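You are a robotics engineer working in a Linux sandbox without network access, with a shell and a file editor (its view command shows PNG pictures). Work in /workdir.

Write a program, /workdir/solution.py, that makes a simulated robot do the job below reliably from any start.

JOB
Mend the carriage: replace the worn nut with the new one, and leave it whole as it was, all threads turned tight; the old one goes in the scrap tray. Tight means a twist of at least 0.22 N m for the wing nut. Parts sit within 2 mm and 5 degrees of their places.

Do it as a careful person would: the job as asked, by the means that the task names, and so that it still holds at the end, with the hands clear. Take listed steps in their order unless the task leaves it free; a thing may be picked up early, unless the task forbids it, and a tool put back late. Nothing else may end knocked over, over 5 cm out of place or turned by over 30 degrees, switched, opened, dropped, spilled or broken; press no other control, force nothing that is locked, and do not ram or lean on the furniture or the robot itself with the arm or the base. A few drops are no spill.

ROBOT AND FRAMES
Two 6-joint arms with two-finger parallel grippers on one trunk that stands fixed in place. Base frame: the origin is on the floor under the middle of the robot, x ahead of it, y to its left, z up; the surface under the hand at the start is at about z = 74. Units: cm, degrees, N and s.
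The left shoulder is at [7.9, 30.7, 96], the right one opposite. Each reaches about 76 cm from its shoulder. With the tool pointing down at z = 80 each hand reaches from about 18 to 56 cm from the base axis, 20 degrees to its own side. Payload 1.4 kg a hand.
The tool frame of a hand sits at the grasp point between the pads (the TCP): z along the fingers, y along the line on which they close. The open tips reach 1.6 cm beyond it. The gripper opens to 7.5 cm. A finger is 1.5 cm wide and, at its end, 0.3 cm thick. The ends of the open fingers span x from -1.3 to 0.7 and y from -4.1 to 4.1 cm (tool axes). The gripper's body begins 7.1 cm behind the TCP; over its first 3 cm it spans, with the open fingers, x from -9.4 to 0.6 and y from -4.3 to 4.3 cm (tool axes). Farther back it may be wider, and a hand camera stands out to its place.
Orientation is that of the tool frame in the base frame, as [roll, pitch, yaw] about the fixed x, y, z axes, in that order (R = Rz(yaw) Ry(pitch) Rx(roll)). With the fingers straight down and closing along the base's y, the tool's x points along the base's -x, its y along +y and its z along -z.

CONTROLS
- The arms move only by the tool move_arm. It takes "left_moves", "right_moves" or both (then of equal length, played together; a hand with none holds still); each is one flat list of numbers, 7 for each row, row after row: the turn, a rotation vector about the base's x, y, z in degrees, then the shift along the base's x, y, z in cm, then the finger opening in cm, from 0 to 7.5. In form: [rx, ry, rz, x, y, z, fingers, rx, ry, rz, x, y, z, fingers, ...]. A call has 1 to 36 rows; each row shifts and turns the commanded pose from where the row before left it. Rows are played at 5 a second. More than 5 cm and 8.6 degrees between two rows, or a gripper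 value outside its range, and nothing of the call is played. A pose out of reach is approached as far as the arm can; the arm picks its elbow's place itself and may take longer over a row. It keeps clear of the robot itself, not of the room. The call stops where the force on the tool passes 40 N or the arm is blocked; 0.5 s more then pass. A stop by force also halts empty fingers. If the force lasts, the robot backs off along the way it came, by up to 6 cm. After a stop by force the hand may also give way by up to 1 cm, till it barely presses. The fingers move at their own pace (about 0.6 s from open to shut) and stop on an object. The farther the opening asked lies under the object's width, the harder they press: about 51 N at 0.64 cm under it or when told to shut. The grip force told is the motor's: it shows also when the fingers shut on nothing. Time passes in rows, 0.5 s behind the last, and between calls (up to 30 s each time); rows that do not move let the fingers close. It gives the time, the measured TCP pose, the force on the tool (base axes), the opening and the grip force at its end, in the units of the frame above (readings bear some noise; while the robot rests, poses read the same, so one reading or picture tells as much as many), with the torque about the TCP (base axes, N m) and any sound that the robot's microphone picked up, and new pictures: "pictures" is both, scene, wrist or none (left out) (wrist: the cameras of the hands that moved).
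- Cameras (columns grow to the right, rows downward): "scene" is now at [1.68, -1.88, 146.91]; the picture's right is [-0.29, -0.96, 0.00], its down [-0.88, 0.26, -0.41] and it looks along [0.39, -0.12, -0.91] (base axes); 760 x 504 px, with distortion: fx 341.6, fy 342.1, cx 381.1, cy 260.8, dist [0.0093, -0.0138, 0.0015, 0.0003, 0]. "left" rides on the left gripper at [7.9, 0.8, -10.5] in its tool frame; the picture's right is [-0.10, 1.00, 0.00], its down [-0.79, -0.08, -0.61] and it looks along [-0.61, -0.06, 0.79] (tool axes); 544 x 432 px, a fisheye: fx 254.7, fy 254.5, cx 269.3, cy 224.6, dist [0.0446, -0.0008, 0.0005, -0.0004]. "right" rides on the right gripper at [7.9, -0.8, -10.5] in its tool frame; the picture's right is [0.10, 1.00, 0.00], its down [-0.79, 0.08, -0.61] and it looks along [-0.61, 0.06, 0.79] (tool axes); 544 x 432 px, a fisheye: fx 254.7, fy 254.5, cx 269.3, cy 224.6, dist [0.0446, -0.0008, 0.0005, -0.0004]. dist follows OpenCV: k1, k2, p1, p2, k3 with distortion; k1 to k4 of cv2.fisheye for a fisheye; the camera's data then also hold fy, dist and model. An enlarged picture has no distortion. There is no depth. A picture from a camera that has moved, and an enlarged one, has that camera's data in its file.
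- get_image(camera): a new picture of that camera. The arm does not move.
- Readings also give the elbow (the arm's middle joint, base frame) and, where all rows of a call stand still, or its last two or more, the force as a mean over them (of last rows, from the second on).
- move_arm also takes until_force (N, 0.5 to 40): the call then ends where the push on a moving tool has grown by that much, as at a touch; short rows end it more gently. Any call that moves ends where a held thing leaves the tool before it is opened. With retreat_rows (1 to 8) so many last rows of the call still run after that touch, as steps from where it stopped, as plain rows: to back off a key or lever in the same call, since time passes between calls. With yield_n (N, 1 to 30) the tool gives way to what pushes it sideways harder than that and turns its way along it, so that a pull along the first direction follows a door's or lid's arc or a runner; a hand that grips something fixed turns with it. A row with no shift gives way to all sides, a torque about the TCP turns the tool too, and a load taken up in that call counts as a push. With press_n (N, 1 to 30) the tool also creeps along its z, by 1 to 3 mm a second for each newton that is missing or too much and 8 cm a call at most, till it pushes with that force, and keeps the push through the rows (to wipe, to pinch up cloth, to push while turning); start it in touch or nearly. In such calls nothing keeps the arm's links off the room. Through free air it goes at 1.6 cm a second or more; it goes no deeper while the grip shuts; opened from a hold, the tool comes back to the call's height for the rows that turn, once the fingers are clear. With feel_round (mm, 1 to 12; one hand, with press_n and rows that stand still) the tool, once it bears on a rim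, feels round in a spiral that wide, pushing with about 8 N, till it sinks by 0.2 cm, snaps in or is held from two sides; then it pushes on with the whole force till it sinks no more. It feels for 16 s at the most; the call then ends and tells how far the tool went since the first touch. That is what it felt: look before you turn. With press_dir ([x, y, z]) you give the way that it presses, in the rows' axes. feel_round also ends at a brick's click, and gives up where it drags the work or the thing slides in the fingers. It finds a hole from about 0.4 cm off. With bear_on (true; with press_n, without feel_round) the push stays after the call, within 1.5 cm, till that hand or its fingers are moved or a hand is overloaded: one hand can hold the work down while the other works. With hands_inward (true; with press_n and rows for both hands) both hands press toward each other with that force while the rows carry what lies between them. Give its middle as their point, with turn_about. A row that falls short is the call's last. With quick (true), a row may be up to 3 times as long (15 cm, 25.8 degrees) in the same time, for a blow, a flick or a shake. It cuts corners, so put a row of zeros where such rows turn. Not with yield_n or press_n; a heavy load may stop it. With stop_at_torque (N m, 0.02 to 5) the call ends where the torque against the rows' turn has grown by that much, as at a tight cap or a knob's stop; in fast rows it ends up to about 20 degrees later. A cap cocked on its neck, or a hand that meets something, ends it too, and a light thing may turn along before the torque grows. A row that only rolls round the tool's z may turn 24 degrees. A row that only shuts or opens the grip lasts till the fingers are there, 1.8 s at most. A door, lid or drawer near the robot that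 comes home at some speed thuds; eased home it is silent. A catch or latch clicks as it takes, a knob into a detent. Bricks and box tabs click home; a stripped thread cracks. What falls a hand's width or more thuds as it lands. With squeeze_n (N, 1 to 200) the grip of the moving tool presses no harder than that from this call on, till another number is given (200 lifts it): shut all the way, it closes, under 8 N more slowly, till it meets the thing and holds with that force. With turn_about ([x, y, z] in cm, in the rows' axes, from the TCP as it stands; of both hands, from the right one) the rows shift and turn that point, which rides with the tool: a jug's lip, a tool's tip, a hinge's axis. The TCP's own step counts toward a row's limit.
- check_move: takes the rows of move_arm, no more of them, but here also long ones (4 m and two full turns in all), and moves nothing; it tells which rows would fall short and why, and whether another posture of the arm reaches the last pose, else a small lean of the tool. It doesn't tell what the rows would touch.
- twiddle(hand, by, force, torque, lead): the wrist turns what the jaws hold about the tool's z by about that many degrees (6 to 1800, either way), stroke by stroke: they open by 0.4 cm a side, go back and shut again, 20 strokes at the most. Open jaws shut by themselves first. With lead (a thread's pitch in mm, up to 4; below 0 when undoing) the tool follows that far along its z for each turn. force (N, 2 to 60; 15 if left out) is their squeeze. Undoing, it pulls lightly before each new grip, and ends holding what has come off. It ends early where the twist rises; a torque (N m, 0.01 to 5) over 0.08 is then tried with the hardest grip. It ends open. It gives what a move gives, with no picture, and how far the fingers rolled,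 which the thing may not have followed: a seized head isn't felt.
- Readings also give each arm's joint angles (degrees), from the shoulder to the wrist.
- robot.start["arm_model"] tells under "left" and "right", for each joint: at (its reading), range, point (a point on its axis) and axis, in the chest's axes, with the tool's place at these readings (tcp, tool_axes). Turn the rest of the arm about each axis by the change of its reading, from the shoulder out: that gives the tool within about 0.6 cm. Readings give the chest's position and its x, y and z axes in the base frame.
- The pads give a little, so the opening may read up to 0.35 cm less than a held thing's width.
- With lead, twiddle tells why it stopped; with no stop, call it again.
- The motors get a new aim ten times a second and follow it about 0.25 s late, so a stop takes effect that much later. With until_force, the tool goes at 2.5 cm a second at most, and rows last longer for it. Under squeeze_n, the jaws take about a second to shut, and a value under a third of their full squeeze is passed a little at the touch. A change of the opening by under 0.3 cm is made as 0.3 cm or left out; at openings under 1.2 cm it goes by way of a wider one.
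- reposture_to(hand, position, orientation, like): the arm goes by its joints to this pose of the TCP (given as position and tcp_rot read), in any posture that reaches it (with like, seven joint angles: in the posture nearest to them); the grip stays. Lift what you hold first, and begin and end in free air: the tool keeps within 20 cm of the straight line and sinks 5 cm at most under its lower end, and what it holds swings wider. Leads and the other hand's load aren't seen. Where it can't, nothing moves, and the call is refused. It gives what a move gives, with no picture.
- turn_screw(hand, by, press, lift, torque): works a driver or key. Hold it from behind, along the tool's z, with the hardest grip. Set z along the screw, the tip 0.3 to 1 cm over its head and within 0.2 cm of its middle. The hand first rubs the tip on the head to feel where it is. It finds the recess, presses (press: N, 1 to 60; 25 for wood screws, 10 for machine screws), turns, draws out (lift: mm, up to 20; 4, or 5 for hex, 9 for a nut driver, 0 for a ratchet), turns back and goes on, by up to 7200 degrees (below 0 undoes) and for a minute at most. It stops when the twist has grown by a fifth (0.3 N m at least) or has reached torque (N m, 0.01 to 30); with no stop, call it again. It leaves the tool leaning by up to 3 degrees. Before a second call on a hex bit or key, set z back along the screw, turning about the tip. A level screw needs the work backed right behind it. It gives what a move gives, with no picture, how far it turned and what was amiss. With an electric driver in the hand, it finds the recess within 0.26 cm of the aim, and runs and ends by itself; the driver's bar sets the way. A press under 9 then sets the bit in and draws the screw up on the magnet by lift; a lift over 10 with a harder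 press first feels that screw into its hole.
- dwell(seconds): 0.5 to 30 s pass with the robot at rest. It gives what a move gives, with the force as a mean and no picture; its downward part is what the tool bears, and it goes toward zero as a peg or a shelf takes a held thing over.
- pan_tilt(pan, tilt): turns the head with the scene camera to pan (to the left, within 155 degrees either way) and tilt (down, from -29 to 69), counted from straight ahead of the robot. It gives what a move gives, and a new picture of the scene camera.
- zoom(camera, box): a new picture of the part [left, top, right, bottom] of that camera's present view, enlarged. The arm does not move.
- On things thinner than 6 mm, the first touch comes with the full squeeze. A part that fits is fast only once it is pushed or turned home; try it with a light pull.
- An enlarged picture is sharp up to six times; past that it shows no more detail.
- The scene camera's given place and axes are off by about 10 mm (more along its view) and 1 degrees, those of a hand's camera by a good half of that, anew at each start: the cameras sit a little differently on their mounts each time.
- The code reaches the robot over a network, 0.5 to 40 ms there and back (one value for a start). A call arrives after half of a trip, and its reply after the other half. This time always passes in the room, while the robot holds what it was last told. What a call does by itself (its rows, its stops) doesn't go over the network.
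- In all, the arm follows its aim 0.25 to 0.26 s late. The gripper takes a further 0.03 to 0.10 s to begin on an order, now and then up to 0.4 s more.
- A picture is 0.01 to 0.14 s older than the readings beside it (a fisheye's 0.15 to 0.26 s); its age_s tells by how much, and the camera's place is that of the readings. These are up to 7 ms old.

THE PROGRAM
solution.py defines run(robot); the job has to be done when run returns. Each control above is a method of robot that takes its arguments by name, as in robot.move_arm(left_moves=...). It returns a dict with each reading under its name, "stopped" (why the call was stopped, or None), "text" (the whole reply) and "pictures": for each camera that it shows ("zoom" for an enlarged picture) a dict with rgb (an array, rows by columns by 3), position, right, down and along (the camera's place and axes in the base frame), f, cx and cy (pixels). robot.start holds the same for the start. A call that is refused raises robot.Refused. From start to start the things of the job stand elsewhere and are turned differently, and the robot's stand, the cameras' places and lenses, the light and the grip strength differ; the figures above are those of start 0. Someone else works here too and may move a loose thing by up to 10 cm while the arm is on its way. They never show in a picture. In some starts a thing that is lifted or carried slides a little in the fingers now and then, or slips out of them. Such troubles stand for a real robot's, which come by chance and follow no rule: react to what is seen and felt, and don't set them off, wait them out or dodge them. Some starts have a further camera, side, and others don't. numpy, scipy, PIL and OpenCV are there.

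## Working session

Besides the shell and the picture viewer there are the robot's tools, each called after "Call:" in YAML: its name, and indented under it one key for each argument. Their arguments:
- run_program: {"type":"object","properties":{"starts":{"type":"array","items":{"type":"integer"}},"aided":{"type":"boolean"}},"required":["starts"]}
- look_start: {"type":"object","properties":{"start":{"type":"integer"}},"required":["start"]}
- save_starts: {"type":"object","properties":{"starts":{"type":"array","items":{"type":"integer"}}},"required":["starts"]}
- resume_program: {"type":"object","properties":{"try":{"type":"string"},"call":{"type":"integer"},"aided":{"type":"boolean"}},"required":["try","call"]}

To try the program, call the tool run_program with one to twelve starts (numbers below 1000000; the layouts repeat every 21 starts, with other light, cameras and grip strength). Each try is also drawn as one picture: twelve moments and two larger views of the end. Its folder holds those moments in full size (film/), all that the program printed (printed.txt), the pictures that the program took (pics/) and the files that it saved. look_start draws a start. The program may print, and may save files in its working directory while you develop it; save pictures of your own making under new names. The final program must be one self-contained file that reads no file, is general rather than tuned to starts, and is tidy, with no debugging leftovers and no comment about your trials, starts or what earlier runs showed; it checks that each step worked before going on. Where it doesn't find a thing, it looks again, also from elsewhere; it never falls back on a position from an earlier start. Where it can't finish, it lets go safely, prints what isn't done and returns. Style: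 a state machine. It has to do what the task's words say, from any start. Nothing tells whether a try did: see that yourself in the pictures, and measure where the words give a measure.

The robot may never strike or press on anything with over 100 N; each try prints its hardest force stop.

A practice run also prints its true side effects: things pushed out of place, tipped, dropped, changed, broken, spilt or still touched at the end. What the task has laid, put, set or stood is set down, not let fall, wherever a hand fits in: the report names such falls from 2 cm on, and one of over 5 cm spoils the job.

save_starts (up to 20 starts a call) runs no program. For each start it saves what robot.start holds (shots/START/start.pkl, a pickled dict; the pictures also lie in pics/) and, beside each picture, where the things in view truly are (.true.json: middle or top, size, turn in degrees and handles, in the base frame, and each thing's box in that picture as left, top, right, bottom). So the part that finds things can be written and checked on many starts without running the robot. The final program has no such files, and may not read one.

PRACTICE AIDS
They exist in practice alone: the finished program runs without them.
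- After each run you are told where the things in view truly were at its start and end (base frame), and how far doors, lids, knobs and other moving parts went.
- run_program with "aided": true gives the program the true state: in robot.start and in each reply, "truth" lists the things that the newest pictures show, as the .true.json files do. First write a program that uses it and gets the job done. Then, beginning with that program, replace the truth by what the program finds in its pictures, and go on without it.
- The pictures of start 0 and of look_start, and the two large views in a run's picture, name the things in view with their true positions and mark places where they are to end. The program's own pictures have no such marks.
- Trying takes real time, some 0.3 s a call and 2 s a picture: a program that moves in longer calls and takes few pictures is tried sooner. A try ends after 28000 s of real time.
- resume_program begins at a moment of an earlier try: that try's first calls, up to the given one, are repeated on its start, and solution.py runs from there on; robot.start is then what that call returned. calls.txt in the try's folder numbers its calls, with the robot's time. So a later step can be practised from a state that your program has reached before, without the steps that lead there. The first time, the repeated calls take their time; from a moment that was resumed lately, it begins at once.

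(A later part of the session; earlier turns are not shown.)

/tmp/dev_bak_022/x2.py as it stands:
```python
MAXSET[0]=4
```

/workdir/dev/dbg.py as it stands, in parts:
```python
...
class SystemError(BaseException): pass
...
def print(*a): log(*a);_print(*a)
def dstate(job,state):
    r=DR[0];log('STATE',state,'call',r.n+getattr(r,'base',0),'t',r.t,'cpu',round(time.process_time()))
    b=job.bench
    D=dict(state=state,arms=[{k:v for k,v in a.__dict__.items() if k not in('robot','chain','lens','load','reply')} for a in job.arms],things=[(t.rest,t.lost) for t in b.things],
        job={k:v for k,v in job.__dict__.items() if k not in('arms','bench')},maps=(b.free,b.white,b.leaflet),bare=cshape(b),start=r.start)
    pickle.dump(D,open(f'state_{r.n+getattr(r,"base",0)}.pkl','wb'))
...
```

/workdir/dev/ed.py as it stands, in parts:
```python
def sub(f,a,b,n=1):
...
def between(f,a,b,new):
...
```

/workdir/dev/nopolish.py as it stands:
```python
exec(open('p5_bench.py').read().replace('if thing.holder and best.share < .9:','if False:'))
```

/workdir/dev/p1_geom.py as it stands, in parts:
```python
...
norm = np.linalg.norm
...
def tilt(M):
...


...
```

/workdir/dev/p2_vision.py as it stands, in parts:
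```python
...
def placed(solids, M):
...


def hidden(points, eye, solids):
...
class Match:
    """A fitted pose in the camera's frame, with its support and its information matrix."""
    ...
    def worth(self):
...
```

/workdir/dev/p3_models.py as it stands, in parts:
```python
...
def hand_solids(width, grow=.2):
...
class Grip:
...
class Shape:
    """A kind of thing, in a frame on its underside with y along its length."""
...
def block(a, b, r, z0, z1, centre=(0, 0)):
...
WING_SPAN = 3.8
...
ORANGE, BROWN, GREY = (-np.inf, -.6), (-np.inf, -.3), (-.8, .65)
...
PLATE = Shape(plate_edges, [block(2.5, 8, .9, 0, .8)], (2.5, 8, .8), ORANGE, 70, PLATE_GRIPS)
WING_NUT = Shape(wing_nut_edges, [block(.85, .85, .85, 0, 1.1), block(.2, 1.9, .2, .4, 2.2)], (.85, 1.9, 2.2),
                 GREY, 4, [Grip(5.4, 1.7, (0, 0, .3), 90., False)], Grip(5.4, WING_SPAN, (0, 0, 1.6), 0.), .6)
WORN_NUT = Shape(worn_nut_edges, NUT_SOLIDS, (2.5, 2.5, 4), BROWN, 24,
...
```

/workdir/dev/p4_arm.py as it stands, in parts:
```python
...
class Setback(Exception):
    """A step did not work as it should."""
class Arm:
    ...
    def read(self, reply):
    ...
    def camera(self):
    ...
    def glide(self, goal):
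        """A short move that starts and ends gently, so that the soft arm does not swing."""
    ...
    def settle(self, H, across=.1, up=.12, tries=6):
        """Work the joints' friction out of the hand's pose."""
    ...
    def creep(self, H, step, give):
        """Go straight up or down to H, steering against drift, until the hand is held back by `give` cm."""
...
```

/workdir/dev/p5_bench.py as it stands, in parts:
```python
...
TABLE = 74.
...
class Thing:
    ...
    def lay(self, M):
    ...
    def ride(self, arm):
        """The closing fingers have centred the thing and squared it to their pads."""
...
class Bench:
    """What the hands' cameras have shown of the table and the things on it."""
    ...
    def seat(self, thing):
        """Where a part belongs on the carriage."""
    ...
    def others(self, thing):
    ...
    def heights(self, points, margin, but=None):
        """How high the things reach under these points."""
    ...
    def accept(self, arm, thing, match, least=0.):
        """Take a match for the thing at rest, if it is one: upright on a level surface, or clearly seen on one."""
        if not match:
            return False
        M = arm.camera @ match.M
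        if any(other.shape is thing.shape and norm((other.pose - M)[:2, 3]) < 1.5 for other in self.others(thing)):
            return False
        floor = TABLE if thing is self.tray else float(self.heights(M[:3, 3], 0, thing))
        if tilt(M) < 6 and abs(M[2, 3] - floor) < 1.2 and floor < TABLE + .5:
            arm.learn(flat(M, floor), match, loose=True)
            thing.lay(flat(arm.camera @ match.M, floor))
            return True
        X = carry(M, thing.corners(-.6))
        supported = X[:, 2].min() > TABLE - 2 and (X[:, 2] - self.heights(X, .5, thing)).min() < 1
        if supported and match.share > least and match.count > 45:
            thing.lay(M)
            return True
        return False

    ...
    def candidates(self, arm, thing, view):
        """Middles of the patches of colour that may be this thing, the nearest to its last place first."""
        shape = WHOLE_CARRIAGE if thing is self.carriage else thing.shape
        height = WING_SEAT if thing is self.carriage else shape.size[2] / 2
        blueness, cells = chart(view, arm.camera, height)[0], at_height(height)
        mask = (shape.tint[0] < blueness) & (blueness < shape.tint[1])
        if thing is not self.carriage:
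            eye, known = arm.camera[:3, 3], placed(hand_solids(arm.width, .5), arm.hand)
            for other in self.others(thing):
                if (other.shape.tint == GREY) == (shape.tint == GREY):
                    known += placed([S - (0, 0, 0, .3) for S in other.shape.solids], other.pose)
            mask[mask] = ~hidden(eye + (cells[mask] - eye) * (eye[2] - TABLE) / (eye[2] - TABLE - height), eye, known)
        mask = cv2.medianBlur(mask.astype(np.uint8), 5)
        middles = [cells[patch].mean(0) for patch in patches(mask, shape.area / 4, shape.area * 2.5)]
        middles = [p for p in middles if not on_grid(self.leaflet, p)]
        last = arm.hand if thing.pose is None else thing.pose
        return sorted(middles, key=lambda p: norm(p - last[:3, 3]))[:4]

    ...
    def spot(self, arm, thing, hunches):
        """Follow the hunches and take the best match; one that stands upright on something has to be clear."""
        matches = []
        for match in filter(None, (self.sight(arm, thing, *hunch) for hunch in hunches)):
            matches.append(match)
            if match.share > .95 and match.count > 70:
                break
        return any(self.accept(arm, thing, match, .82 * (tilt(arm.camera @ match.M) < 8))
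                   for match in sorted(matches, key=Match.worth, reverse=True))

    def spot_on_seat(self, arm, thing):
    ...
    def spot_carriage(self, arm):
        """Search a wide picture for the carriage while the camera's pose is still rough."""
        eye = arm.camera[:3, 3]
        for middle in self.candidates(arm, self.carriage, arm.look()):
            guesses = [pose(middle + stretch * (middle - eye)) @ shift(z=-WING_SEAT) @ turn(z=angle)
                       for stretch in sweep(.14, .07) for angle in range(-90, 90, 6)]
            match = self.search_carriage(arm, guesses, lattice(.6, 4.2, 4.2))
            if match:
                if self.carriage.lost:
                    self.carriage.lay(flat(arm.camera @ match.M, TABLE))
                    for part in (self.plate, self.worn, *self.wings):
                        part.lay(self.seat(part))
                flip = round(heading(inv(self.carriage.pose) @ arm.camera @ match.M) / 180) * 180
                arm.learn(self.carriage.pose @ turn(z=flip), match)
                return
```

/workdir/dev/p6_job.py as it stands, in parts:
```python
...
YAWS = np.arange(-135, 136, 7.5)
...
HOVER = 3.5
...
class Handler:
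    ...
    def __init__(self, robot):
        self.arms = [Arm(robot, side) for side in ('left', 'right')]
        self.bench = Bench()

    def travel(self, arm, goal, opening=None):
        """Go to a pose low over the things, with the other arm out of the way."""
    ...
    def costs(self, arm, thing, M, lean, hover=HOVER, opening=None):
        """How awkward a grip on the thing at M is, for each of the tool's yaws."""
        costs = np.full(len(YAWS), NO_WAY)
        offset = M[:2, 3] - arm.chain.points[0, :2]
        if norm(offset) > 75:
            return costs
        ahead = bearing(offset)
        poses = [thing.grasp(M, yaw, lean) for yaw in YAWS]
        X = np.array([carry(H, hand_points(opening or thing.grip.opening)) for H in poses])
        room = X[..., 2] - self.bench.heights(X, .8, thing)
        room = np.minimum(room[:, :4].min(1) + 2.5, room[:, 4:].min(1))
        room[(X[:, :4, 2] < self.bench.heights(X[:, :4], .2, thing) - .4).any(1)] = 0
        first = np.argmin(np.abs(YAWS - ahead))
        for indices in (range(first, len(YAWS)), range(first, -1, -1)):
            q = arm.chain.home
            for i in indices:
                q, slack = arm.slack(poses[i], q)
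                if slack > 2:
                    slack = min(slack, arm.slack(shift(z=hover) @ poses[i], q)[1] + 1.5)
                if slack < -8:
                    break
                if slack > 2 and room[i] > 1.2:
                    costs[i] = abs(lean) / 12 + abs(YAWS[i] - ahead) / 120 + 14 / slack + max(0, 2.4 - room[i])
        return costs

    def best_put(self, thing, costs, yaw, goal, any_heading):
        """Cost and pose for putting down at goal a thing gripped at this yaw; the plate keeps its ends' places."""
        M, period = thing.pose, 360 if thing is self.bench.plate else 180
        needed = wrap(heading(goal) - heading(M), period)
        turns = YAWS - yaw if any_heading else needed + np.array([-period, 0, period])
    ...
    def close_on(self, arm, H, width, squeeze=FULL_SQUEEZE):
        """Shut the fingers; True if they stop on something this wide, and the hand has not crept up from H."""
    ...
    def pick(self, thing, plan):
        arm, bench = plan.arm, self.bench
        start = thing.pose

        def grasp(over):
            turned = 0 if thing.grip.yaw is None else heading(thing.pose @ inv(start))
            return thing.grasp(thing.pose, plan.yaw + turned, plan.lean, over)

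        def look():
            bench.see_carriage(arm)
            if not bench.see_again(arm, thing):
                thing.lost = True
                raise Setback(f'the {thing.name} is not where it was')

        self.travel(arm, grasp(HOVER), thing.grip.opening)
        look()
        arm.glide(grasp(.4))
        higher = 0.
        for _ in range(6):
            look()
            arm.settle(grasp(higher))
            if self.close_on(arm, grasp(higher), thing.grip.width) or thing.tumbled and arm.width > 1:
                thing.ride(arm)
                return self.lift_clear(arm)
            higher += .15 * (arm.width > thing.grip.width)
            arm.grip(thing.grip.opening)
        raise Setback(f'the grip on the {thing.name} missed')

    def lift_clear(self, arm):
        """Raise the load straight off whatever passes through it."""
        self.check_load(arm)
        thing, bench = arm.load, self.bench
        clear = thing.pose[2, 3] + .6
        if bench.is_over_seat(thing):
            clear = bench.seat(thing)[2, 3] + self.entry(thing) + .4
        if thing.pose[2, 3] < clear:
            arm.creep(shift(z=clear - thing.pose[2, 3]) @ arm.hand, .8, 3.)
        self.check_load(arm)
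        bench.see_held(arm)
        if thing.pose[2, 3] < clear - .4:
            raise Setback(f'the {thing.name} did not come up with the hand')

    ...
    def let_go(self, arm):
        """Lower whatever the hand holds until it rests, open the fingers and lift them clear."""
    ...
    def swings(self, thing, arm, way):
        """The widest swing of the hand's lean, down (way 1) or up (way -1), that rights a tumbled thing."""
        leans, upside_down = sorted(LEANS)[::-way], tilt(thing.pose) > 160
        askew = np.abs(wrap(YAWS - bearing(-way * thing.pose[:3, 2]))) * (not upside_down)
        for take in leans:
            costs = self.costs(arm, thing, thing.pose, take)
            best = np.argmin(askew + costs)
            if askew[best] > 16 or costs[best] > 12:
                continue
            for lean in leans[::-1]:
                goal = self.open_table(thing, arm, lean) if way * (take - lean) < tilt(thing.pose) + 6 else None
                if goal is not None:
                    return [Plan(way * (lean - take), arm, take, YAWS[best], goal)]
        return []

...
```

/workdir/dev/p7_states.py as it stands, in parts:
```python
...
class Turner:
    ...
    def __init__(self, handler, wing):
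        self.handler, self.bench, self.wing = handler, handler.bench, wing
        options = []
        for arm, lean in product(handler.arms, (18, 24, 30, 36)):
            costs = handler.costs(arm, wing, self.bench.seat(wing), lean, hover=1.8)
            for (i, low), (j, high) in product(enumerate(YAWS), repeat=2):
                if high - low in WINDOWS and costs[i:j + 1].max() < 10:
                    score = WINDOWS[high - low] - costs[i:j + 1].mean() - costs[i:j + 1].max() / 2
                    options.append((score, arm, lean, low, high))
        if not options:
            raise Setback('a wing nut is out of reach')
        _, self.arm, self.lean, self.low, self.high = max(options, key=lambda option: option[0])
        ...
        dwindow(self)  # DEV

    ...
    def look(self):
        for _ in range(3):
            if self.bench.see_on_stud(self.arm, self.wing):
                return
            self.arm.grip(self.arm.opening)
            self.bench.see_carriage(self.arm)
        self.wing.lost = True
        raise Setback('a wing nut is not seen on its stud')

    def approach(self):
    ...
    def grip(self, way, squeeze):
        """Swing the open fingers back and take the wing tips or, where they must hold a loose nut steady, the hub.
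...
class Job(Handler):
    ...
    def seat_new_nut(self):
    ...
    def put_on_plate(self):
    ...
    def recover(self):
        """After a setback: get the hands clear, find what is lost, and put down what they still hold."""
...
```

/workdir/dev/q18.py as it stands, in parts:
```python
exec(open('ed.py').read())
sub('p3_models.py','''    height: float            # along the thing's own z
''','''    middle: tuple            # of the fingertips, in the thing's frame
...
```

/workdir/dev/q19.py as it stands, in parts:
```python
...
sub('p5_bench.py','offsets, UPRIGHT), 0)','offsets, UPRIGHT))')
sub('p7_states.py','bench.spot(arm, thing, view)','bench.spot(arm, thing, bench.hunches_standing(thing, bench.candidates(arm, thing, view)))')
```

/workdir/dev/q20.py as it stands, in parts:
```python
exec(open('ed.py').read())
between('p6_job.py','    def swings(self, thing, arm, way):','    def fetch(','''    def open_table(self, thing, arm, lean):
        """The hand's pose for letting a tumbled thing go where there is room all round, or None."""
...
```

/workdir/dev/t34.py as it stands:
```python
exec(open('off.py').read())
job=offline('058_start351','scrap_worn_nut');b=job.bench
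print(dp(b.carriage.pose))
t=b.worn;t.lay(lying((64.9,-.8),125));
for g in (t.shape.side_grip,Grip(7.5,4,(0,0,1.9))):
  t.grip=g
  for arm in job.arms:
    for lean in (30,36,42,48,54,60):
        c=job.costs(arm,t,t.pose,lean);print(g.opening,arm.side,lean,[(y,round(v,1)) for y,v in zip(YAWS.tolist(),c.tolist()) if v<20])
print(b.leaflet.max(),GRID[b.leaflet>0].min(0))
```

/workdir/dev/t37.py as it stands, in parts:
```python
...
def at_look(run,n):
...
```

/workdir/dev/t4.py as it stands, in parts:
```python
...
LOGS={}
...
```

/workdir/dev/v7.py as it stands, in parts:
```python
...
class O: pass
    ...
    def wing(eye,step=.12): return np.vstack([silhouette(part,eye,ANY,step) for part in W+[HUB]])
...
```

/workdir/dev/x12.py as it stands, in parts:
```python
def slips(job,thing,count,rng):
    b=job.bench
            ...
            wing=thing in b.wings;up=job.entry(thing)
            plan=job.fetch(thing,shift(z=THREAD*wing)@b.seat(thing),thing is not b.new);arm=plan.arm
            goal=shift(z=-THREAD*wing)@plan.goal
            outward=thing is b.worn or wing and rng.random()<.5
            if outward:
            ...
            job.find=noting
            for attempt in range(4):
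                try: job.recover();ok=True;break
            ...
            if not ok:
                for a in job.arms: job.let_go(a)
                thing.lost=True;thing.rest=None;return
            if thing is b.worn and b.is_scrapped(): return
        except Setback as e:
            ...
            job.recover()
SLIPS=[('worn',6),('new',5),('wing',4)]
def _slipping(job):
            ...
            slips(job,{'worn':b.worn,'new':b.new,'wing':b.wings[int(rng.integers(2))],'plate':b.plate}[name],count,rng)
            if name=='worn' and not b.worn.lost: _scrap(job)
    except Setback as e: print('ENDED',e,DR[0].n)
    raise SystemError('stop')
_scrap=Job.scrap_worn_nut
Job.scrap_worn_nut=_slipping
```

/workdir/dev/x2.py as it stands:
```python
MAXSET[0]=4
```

View /workdir/pics/m.png

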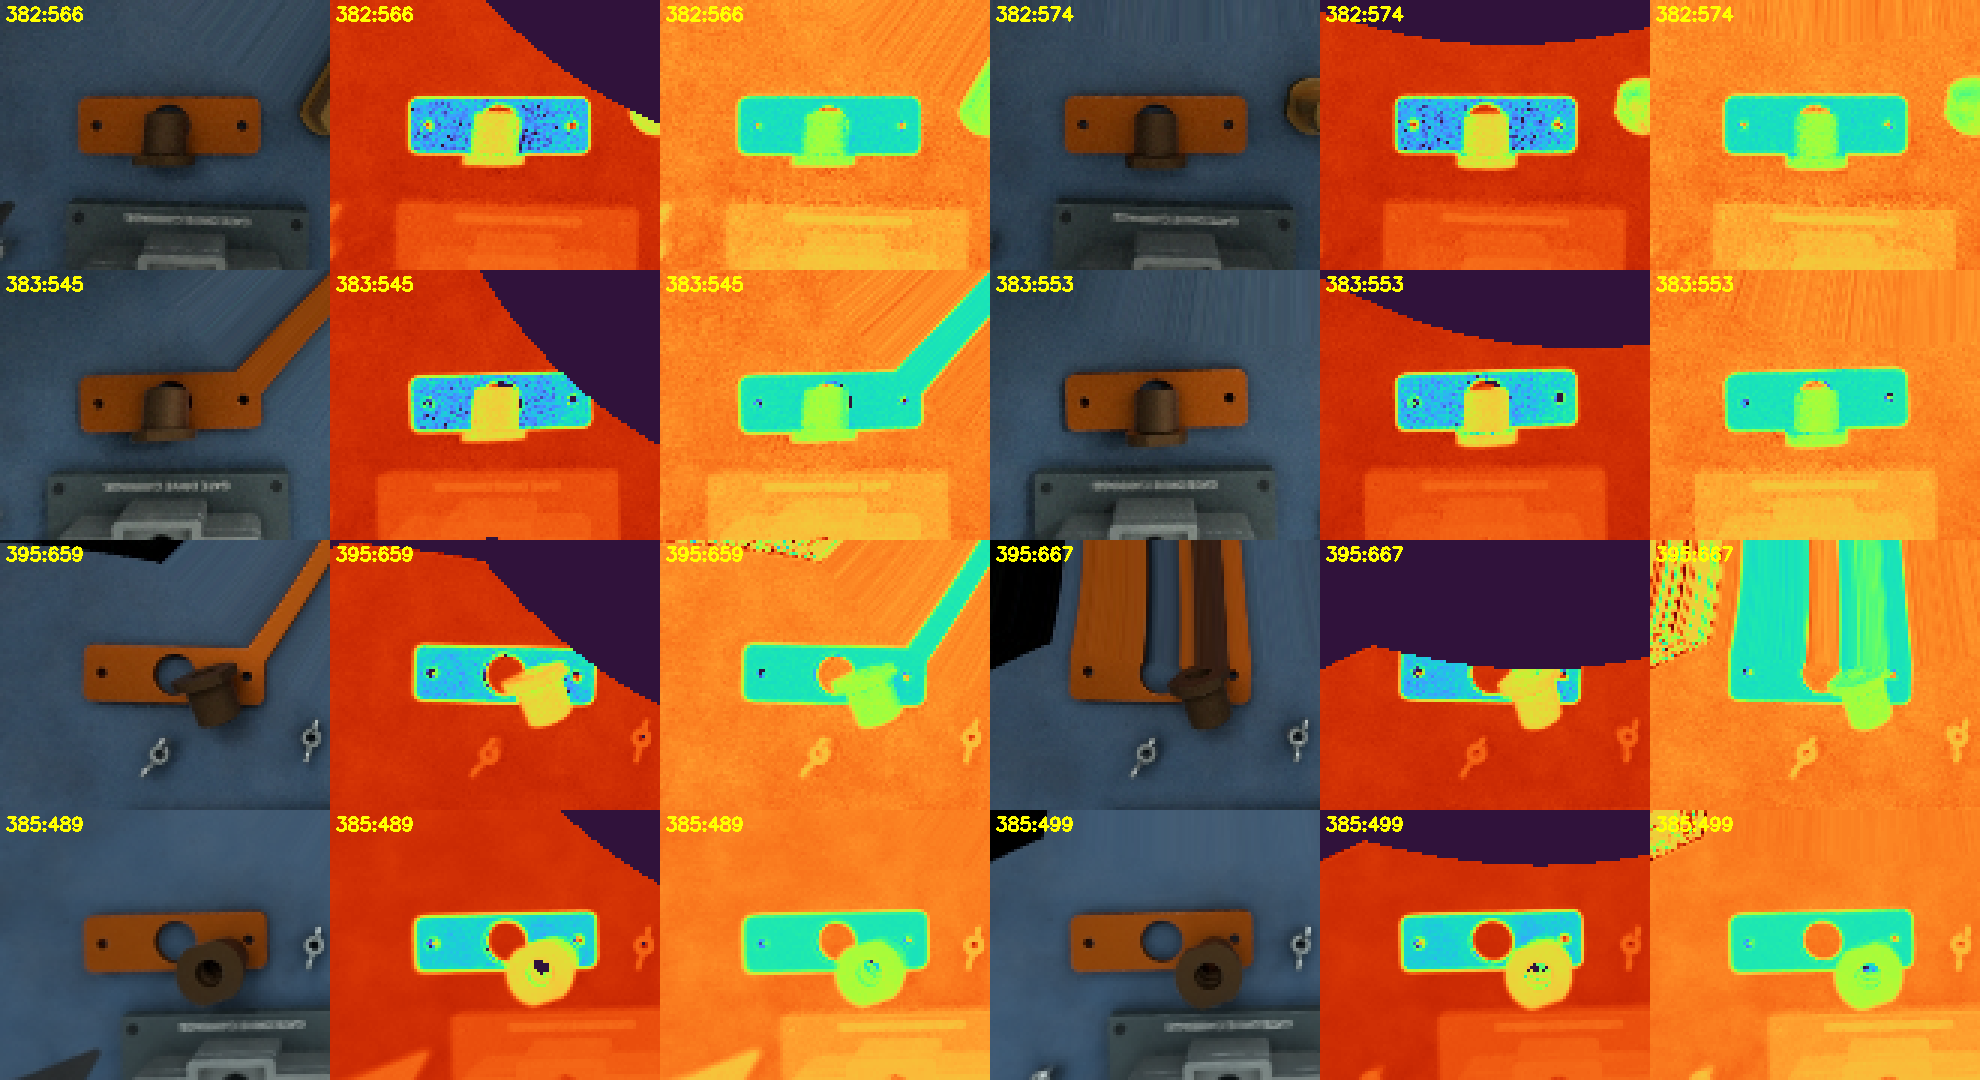

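```bash
cd /workdir/dev; cat > q21.py <<'E'
exec(open('ed.py').read())
between('p5_bench.py','''            eye, known = arm.camera[:3, 3], placed(hand_solids''','''        mask = cv2.medianBlur''','''            eye = arm.camera[:3, 3]
            floor = eye + (cells - eye) * (eye[2] - TABLE) / (eye[2] - TABLE - height)
            mask[mask] = ~hidden(floor[mask], eye, placed(hand_solids(arm.width, .5), arm.hand))
            for other in self.others(thing):
                if (other.shape.tint == GREY) == (shape.tint == GREY):
                    known, solids = mask.copy(), [S - (0, 0, 0, .3) for S in other.shape.solids]
                    known[mask] = hidden(floor[mask], eye, placed(solids, other.pose))
                    if known.any() and other.shape.area > 2 * shape.area:   # the thing may lie on it
                        known &= blueness < np.percentile(blueness[known], 35) + 1
                    mask &= ~known
''')
sub('p5_bench.py','''        """Follow the hunches and take the best match; one that stands upright on something has to be clear."""
''','''        """Follow the hunches and take the best match; an upright one wins a tie, but on something it has to be clear."""
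''')
sub('p5_bench.py','''        return any(self.accept(arm, thing, match, .82 * (tilt(arm.camera @ match.M) < 8))
                   for match in sorted(matches, key=Match.worth, reverse=True))
''','''        matches.sort(key=lambda match: match.worth() * (1.1 if tilt(arm.camera @ match.M) < 3 else 1), reverse=True)
        return any(self.accept(arm, thing, match, .82 * (tilt(arm.camera @ match.M) < 8)) for match in matches)
''')
sub('p5_bench.py','''an upright one wins a tie, but on something it has to be clear."""''','''an upright one wins a tie, but has to be clear."""''')
sub('p5_bench.py','''        if supported and match.share > least and match.count > 45:''','''        if supported and match.share > least and match.worth() > 25:''')
sub('p3_models.py','''WING_NUT = Shape(wing_nut_edges, [block(.85, .85, .85, 0, 1.1), block(.2, 1.9, .2, .4, 2.2)], (.85, 1.9, 2.2),
                 GREY, 4, [Grip(5.4, 1.7, (0, 0, .3), 90., False)], Grip(5.4, WING_SPAN, (0, 0, 1.6), 0.), .6)''',
'''WING_GRIPS = [Grip(5.4, 1.7, (0, 0, .3), 90., False), Grip(5.4, WING_SPAN, (0, 0, 1.1), 0.)]
WING_NUT = Shape(wing_nut_edges, [block(.85, .85, .85, 0, 1.1), block(.2, 1.9, .2, .4, 2.2)], (.85, 1.9, 2.2),
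                 GREY, 4, WING_GRIPS, Grip(5.4, WING_SPAN, (0, 0, 1.6), 0.), .6)''')
sub('p7_states.py','''        options = []
''','''        wing.grip, options = WING_GRIPS[0], []
''')
sub('p6_job.py','''        self.bench = Bench()
''','''        self.bench = Bench()
        self.misses = []    # places and plans of the picks that have failed since the last good one
''')
sub('p6_job.py','''        room[(X[:, :4, 2] < self.bench.heights(X[:, :4], .2, thing) - .4).any(1)] = 0
''','''        doubt = .1 if abs(M[2, 3] - TABLE) < .05 else .4
        room[(X[:, :4, 2] < self.bench.heights(X[:, :4], .2, thing) - doubt).any(1)] = 0
''')
sub('p6_job.py','''max(0, 2.4 - room[i])
        return costs
''','''max(0, 2.4 - room[i])
        for place, plan in self.misses:
            if plan.arm is arm and abs(plan.lean - lean) < 10 and norm(place - M[:3, 3]) < 2:
                alike = (np.abs(YAWS - plan.yaw) < 20) & (costs < 10)
                costs[alike] = np.minimum(costs[alike] + 4, 9.9)
        return costs
''')
between('p6_job.py','''        self.travel(arm, grasp(HOVER), thing.grip.opening)
        look()''','''    def lift_clear''','''        self.misses.append((start[:3, 3], plan))
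        self.travel(arm, grasp(HOVER), thing.grip.opening)
        look()
        arm.glide(grasp(.4))
        higher = 0.
        for _ in range(6):
            if thing.tumbled:   # the fingers hide it now, and may touch the table
                arm.creep(grasp(0), .3, .5)
            else:
                look()
                arm.settle(grasp(higher))
            if self.close_on(arm, grasp(higher), thing.grip.width) or thing.tumbled and arm.width > 1:
                thing.ride(arm)
                self.lift_clear(arm)
                return self.misses.clear()
            higher += .15 * (arm.width > thing.grip.width)
            arm.grip(thing.grip.opening)
            if thing.tumbled:
                break
        thing.lost = True
        raise Setback(f'the grip on the {thing.name} missed')

''')
sub('p6_job.py','if askew[best] > 16 or costs[best] > 12:','if askew[best] > 16 or costs[best] > 9:')
sub('x12.py','''                for a in job.arms: job.let_go(a)
                thing.lost=True;thing.rest=None;return
''','''                raise SystemError('stop')
''')
sub('x12.py','for attempt in range(4):','for attempt in range(5):')
sub('x12.py',"[('worn',6),('new',5),('wing',4)]","[('worn',6),('new',5),('plate',3),('wing',3)]")
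sub('x12.py',"thing is not b.new);arm","thing not in (b.new,b.plate));arm")
sub('x12.py',"outward=thing is b.worn or wing and rng.random()<.5","outward=thing is b.worn or thing is not b.new and rng.random()<.5")
sub('x12.py',"            if name=='worn' and not b.worn.lost: _scrap(job)\n","""            for _ in range(3):
                try:
                    if name=='worn': _scrap(job)
                    if name=='new': job.seat_new_nut()
                    if name=='plate': job.put_on_plate()
                    break
                except Setback as e: print('  setback in step',e,DR[0].n);job.recover()
""")
sub('dbg.py',"if k not in('arms','bench')}","if k not in('arms','bench','misses')}")
E
python3 q21.py; cat > t38.py <<'E'
exec(open('t37.py').read().split("if __name__=='__main__':\n  ims")[0])
for arg in sys.argv[1:]:
    run,n=arg.split(':');b,a,t,v,n=at_look(run,int(n));t.lay(b.seat(t));t.lost=True
    print(arg,t.name,[p[:2].round(1).tolist() for p in b.candidates(a,t,v)],[(x['centre']) for x in LOGS[run][0][n][2]['truth'] if x['name']==t.name])
E
python3 t38.py 061_start382:562 061_start382:572 061_start383:542 061_start383:551 061_start395:656 061_start395:665 061_start385:486 061_start385:496 061_start385:968 061_start414:1020 061_start414:1048 061_start400:581 061_start400:752 061_start382:1000; ls ../runs/061_start382/state_*; cat t34.py | head -3
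```

```text
061_start382:562 worn nut [[36.5, 10.4], [76.6, 30.5], [70.5, 40.5]] [[37.2, 10.1, 76.2]]
061_start382:572 worn nut [[36.9, 10.5]] [[37.2, 10.1, 76.2]]
061_start383:542 worn nut [[37.2, 2.9], [76.8, 3.1], [69.4, 26.4], [78.5, 14.4]] [[38.0, 2.3, 76.2]]
061_start383:551 worn nut [[37.6, 3.0], [78.0, -1.7]] [[38.0, 2.3, 76.2]]
061_start395:656 worn nut [[37.1, 9.5], [71.2, 25.8], [76.5, -4.3]] [[37.6, 10.8, 76.9]]
061_start395:665 worn nut [[37.4, 9.7], [78.7, 12.4]] [[37.6, 10.8, 76.9]]
061_start385:486 worn nut [[39.9, 9.6]] [[38.7, 10.9, 76.8]]
061_start385:496 worn nut [[40.1, 10.0]] [[38.7, 10.9, 76.8]]
061_start385:968 new nut [[39.8, 9.4], [73.7, 35.9]] [[35.0, 24.7, 76.0]]
061_start414:1020 new nut [[42.4, -15.0]] [[43.3, -15.3, 76.0]]
061_start414:1048 new nut [[45.7, 2.8]] [[45.8, 2.7, 76.0]]
061_start400:581 new nut [[74.5, -4.1], [41.5, 20.9], [76.6, 13.7]] [[42.8, 18.6, 76.0]]
061_start400:752 new nut [[37.3, 1.5], [27.0, -12.4], [76.7, 9.2]] [[37.7, -0.4, 76.0]]
061_start382:1000 new nut [[40.4, 18.8], [35.9, 10.1], [70.9, 8.4], [75.7, 30.2]] [[40.8, 18.7, 76.0]]
../runs/061_start382/state_0.pkl
../runs/061_start382/state_26.pkl
../runs/061_start382/state_323.pkl
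../runs/061_start382/state_375.pkl
../runs/061_start382/state_51.pkl
../runs/061_start382/state_7.pkl
exec(open('off.py').read())
job=offline('058_start351','scrap_worn_nut');b=job.bench
print(dp(b.carriage.pose))
```

```bash
cd /workdir/dev; ls; wc -l p*.py x2.py x12.py
```

```text
P.pkl
bak
build.py
core.py
d.sh
dbg.py
detail.txt
e1.py
e10.py
e11.py
e2.py
e3.py
e4.py
e5.py
e6.py
e7.py
e8.py
e9.py
ed.py
exp.py
fit0.py
g1.py
g2.py
g3.py
g4.py
g5.py
g6.py
g7.py
held_cases.pkl
lib.py
m1.py
m2.py
mont.py
nopolish.py
off.py
p1_geom.py
p2_vision.py
p3_models.py
p4_arm.py
p5_bench.py
p6_job.py
p7_states.py
q1.py
q10.py
q11.py
q12.py
q13.py
q14.py
q15.py
q16.py
q17.py
q18.py
q19.py
q2.py
q20.py
q21.py
q3.py
q4.py
q5.py
q6.py
q7.py
q8.py
q9.py
reach.py
rec.py
s.sh
t1.py
t10.py
t11.py
t12.py
t13.py
t14.py
t15.py
t16.py
t17.py
t18.py
t19.py
t2.py
t20.py
t21.py
t22.py
t23.py
t24.py
t25.py
t26.py
t27.py
t28.py
t29.py
t3.py
t30.py
t31.py
t32.py
t33.py
t34.py
t35.py
t36.py
t37.py
t38.py
t4.py
t5.py
t6.py
t7.py
t8.py
t9.py
tail.py
v1.py
v2.py
v3.py
v4.py
v5.py
v6.py
v7.py
v8.py
vis0.py
x1.py
x10.py
x11.py
x12.py
x2.py
x3.py
x4.py
x5.py
x6.py
x7.py
x8.py
x9.py
  180 p1_geom.py
  231 p2_vision.py
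  168 p3_models.py
  198 p4_arm.py
  395 p5_bench.py
  415 p6_job.py
  352 p7_states.py
    1 x2.py
   66 x12.py
 2006 total
```

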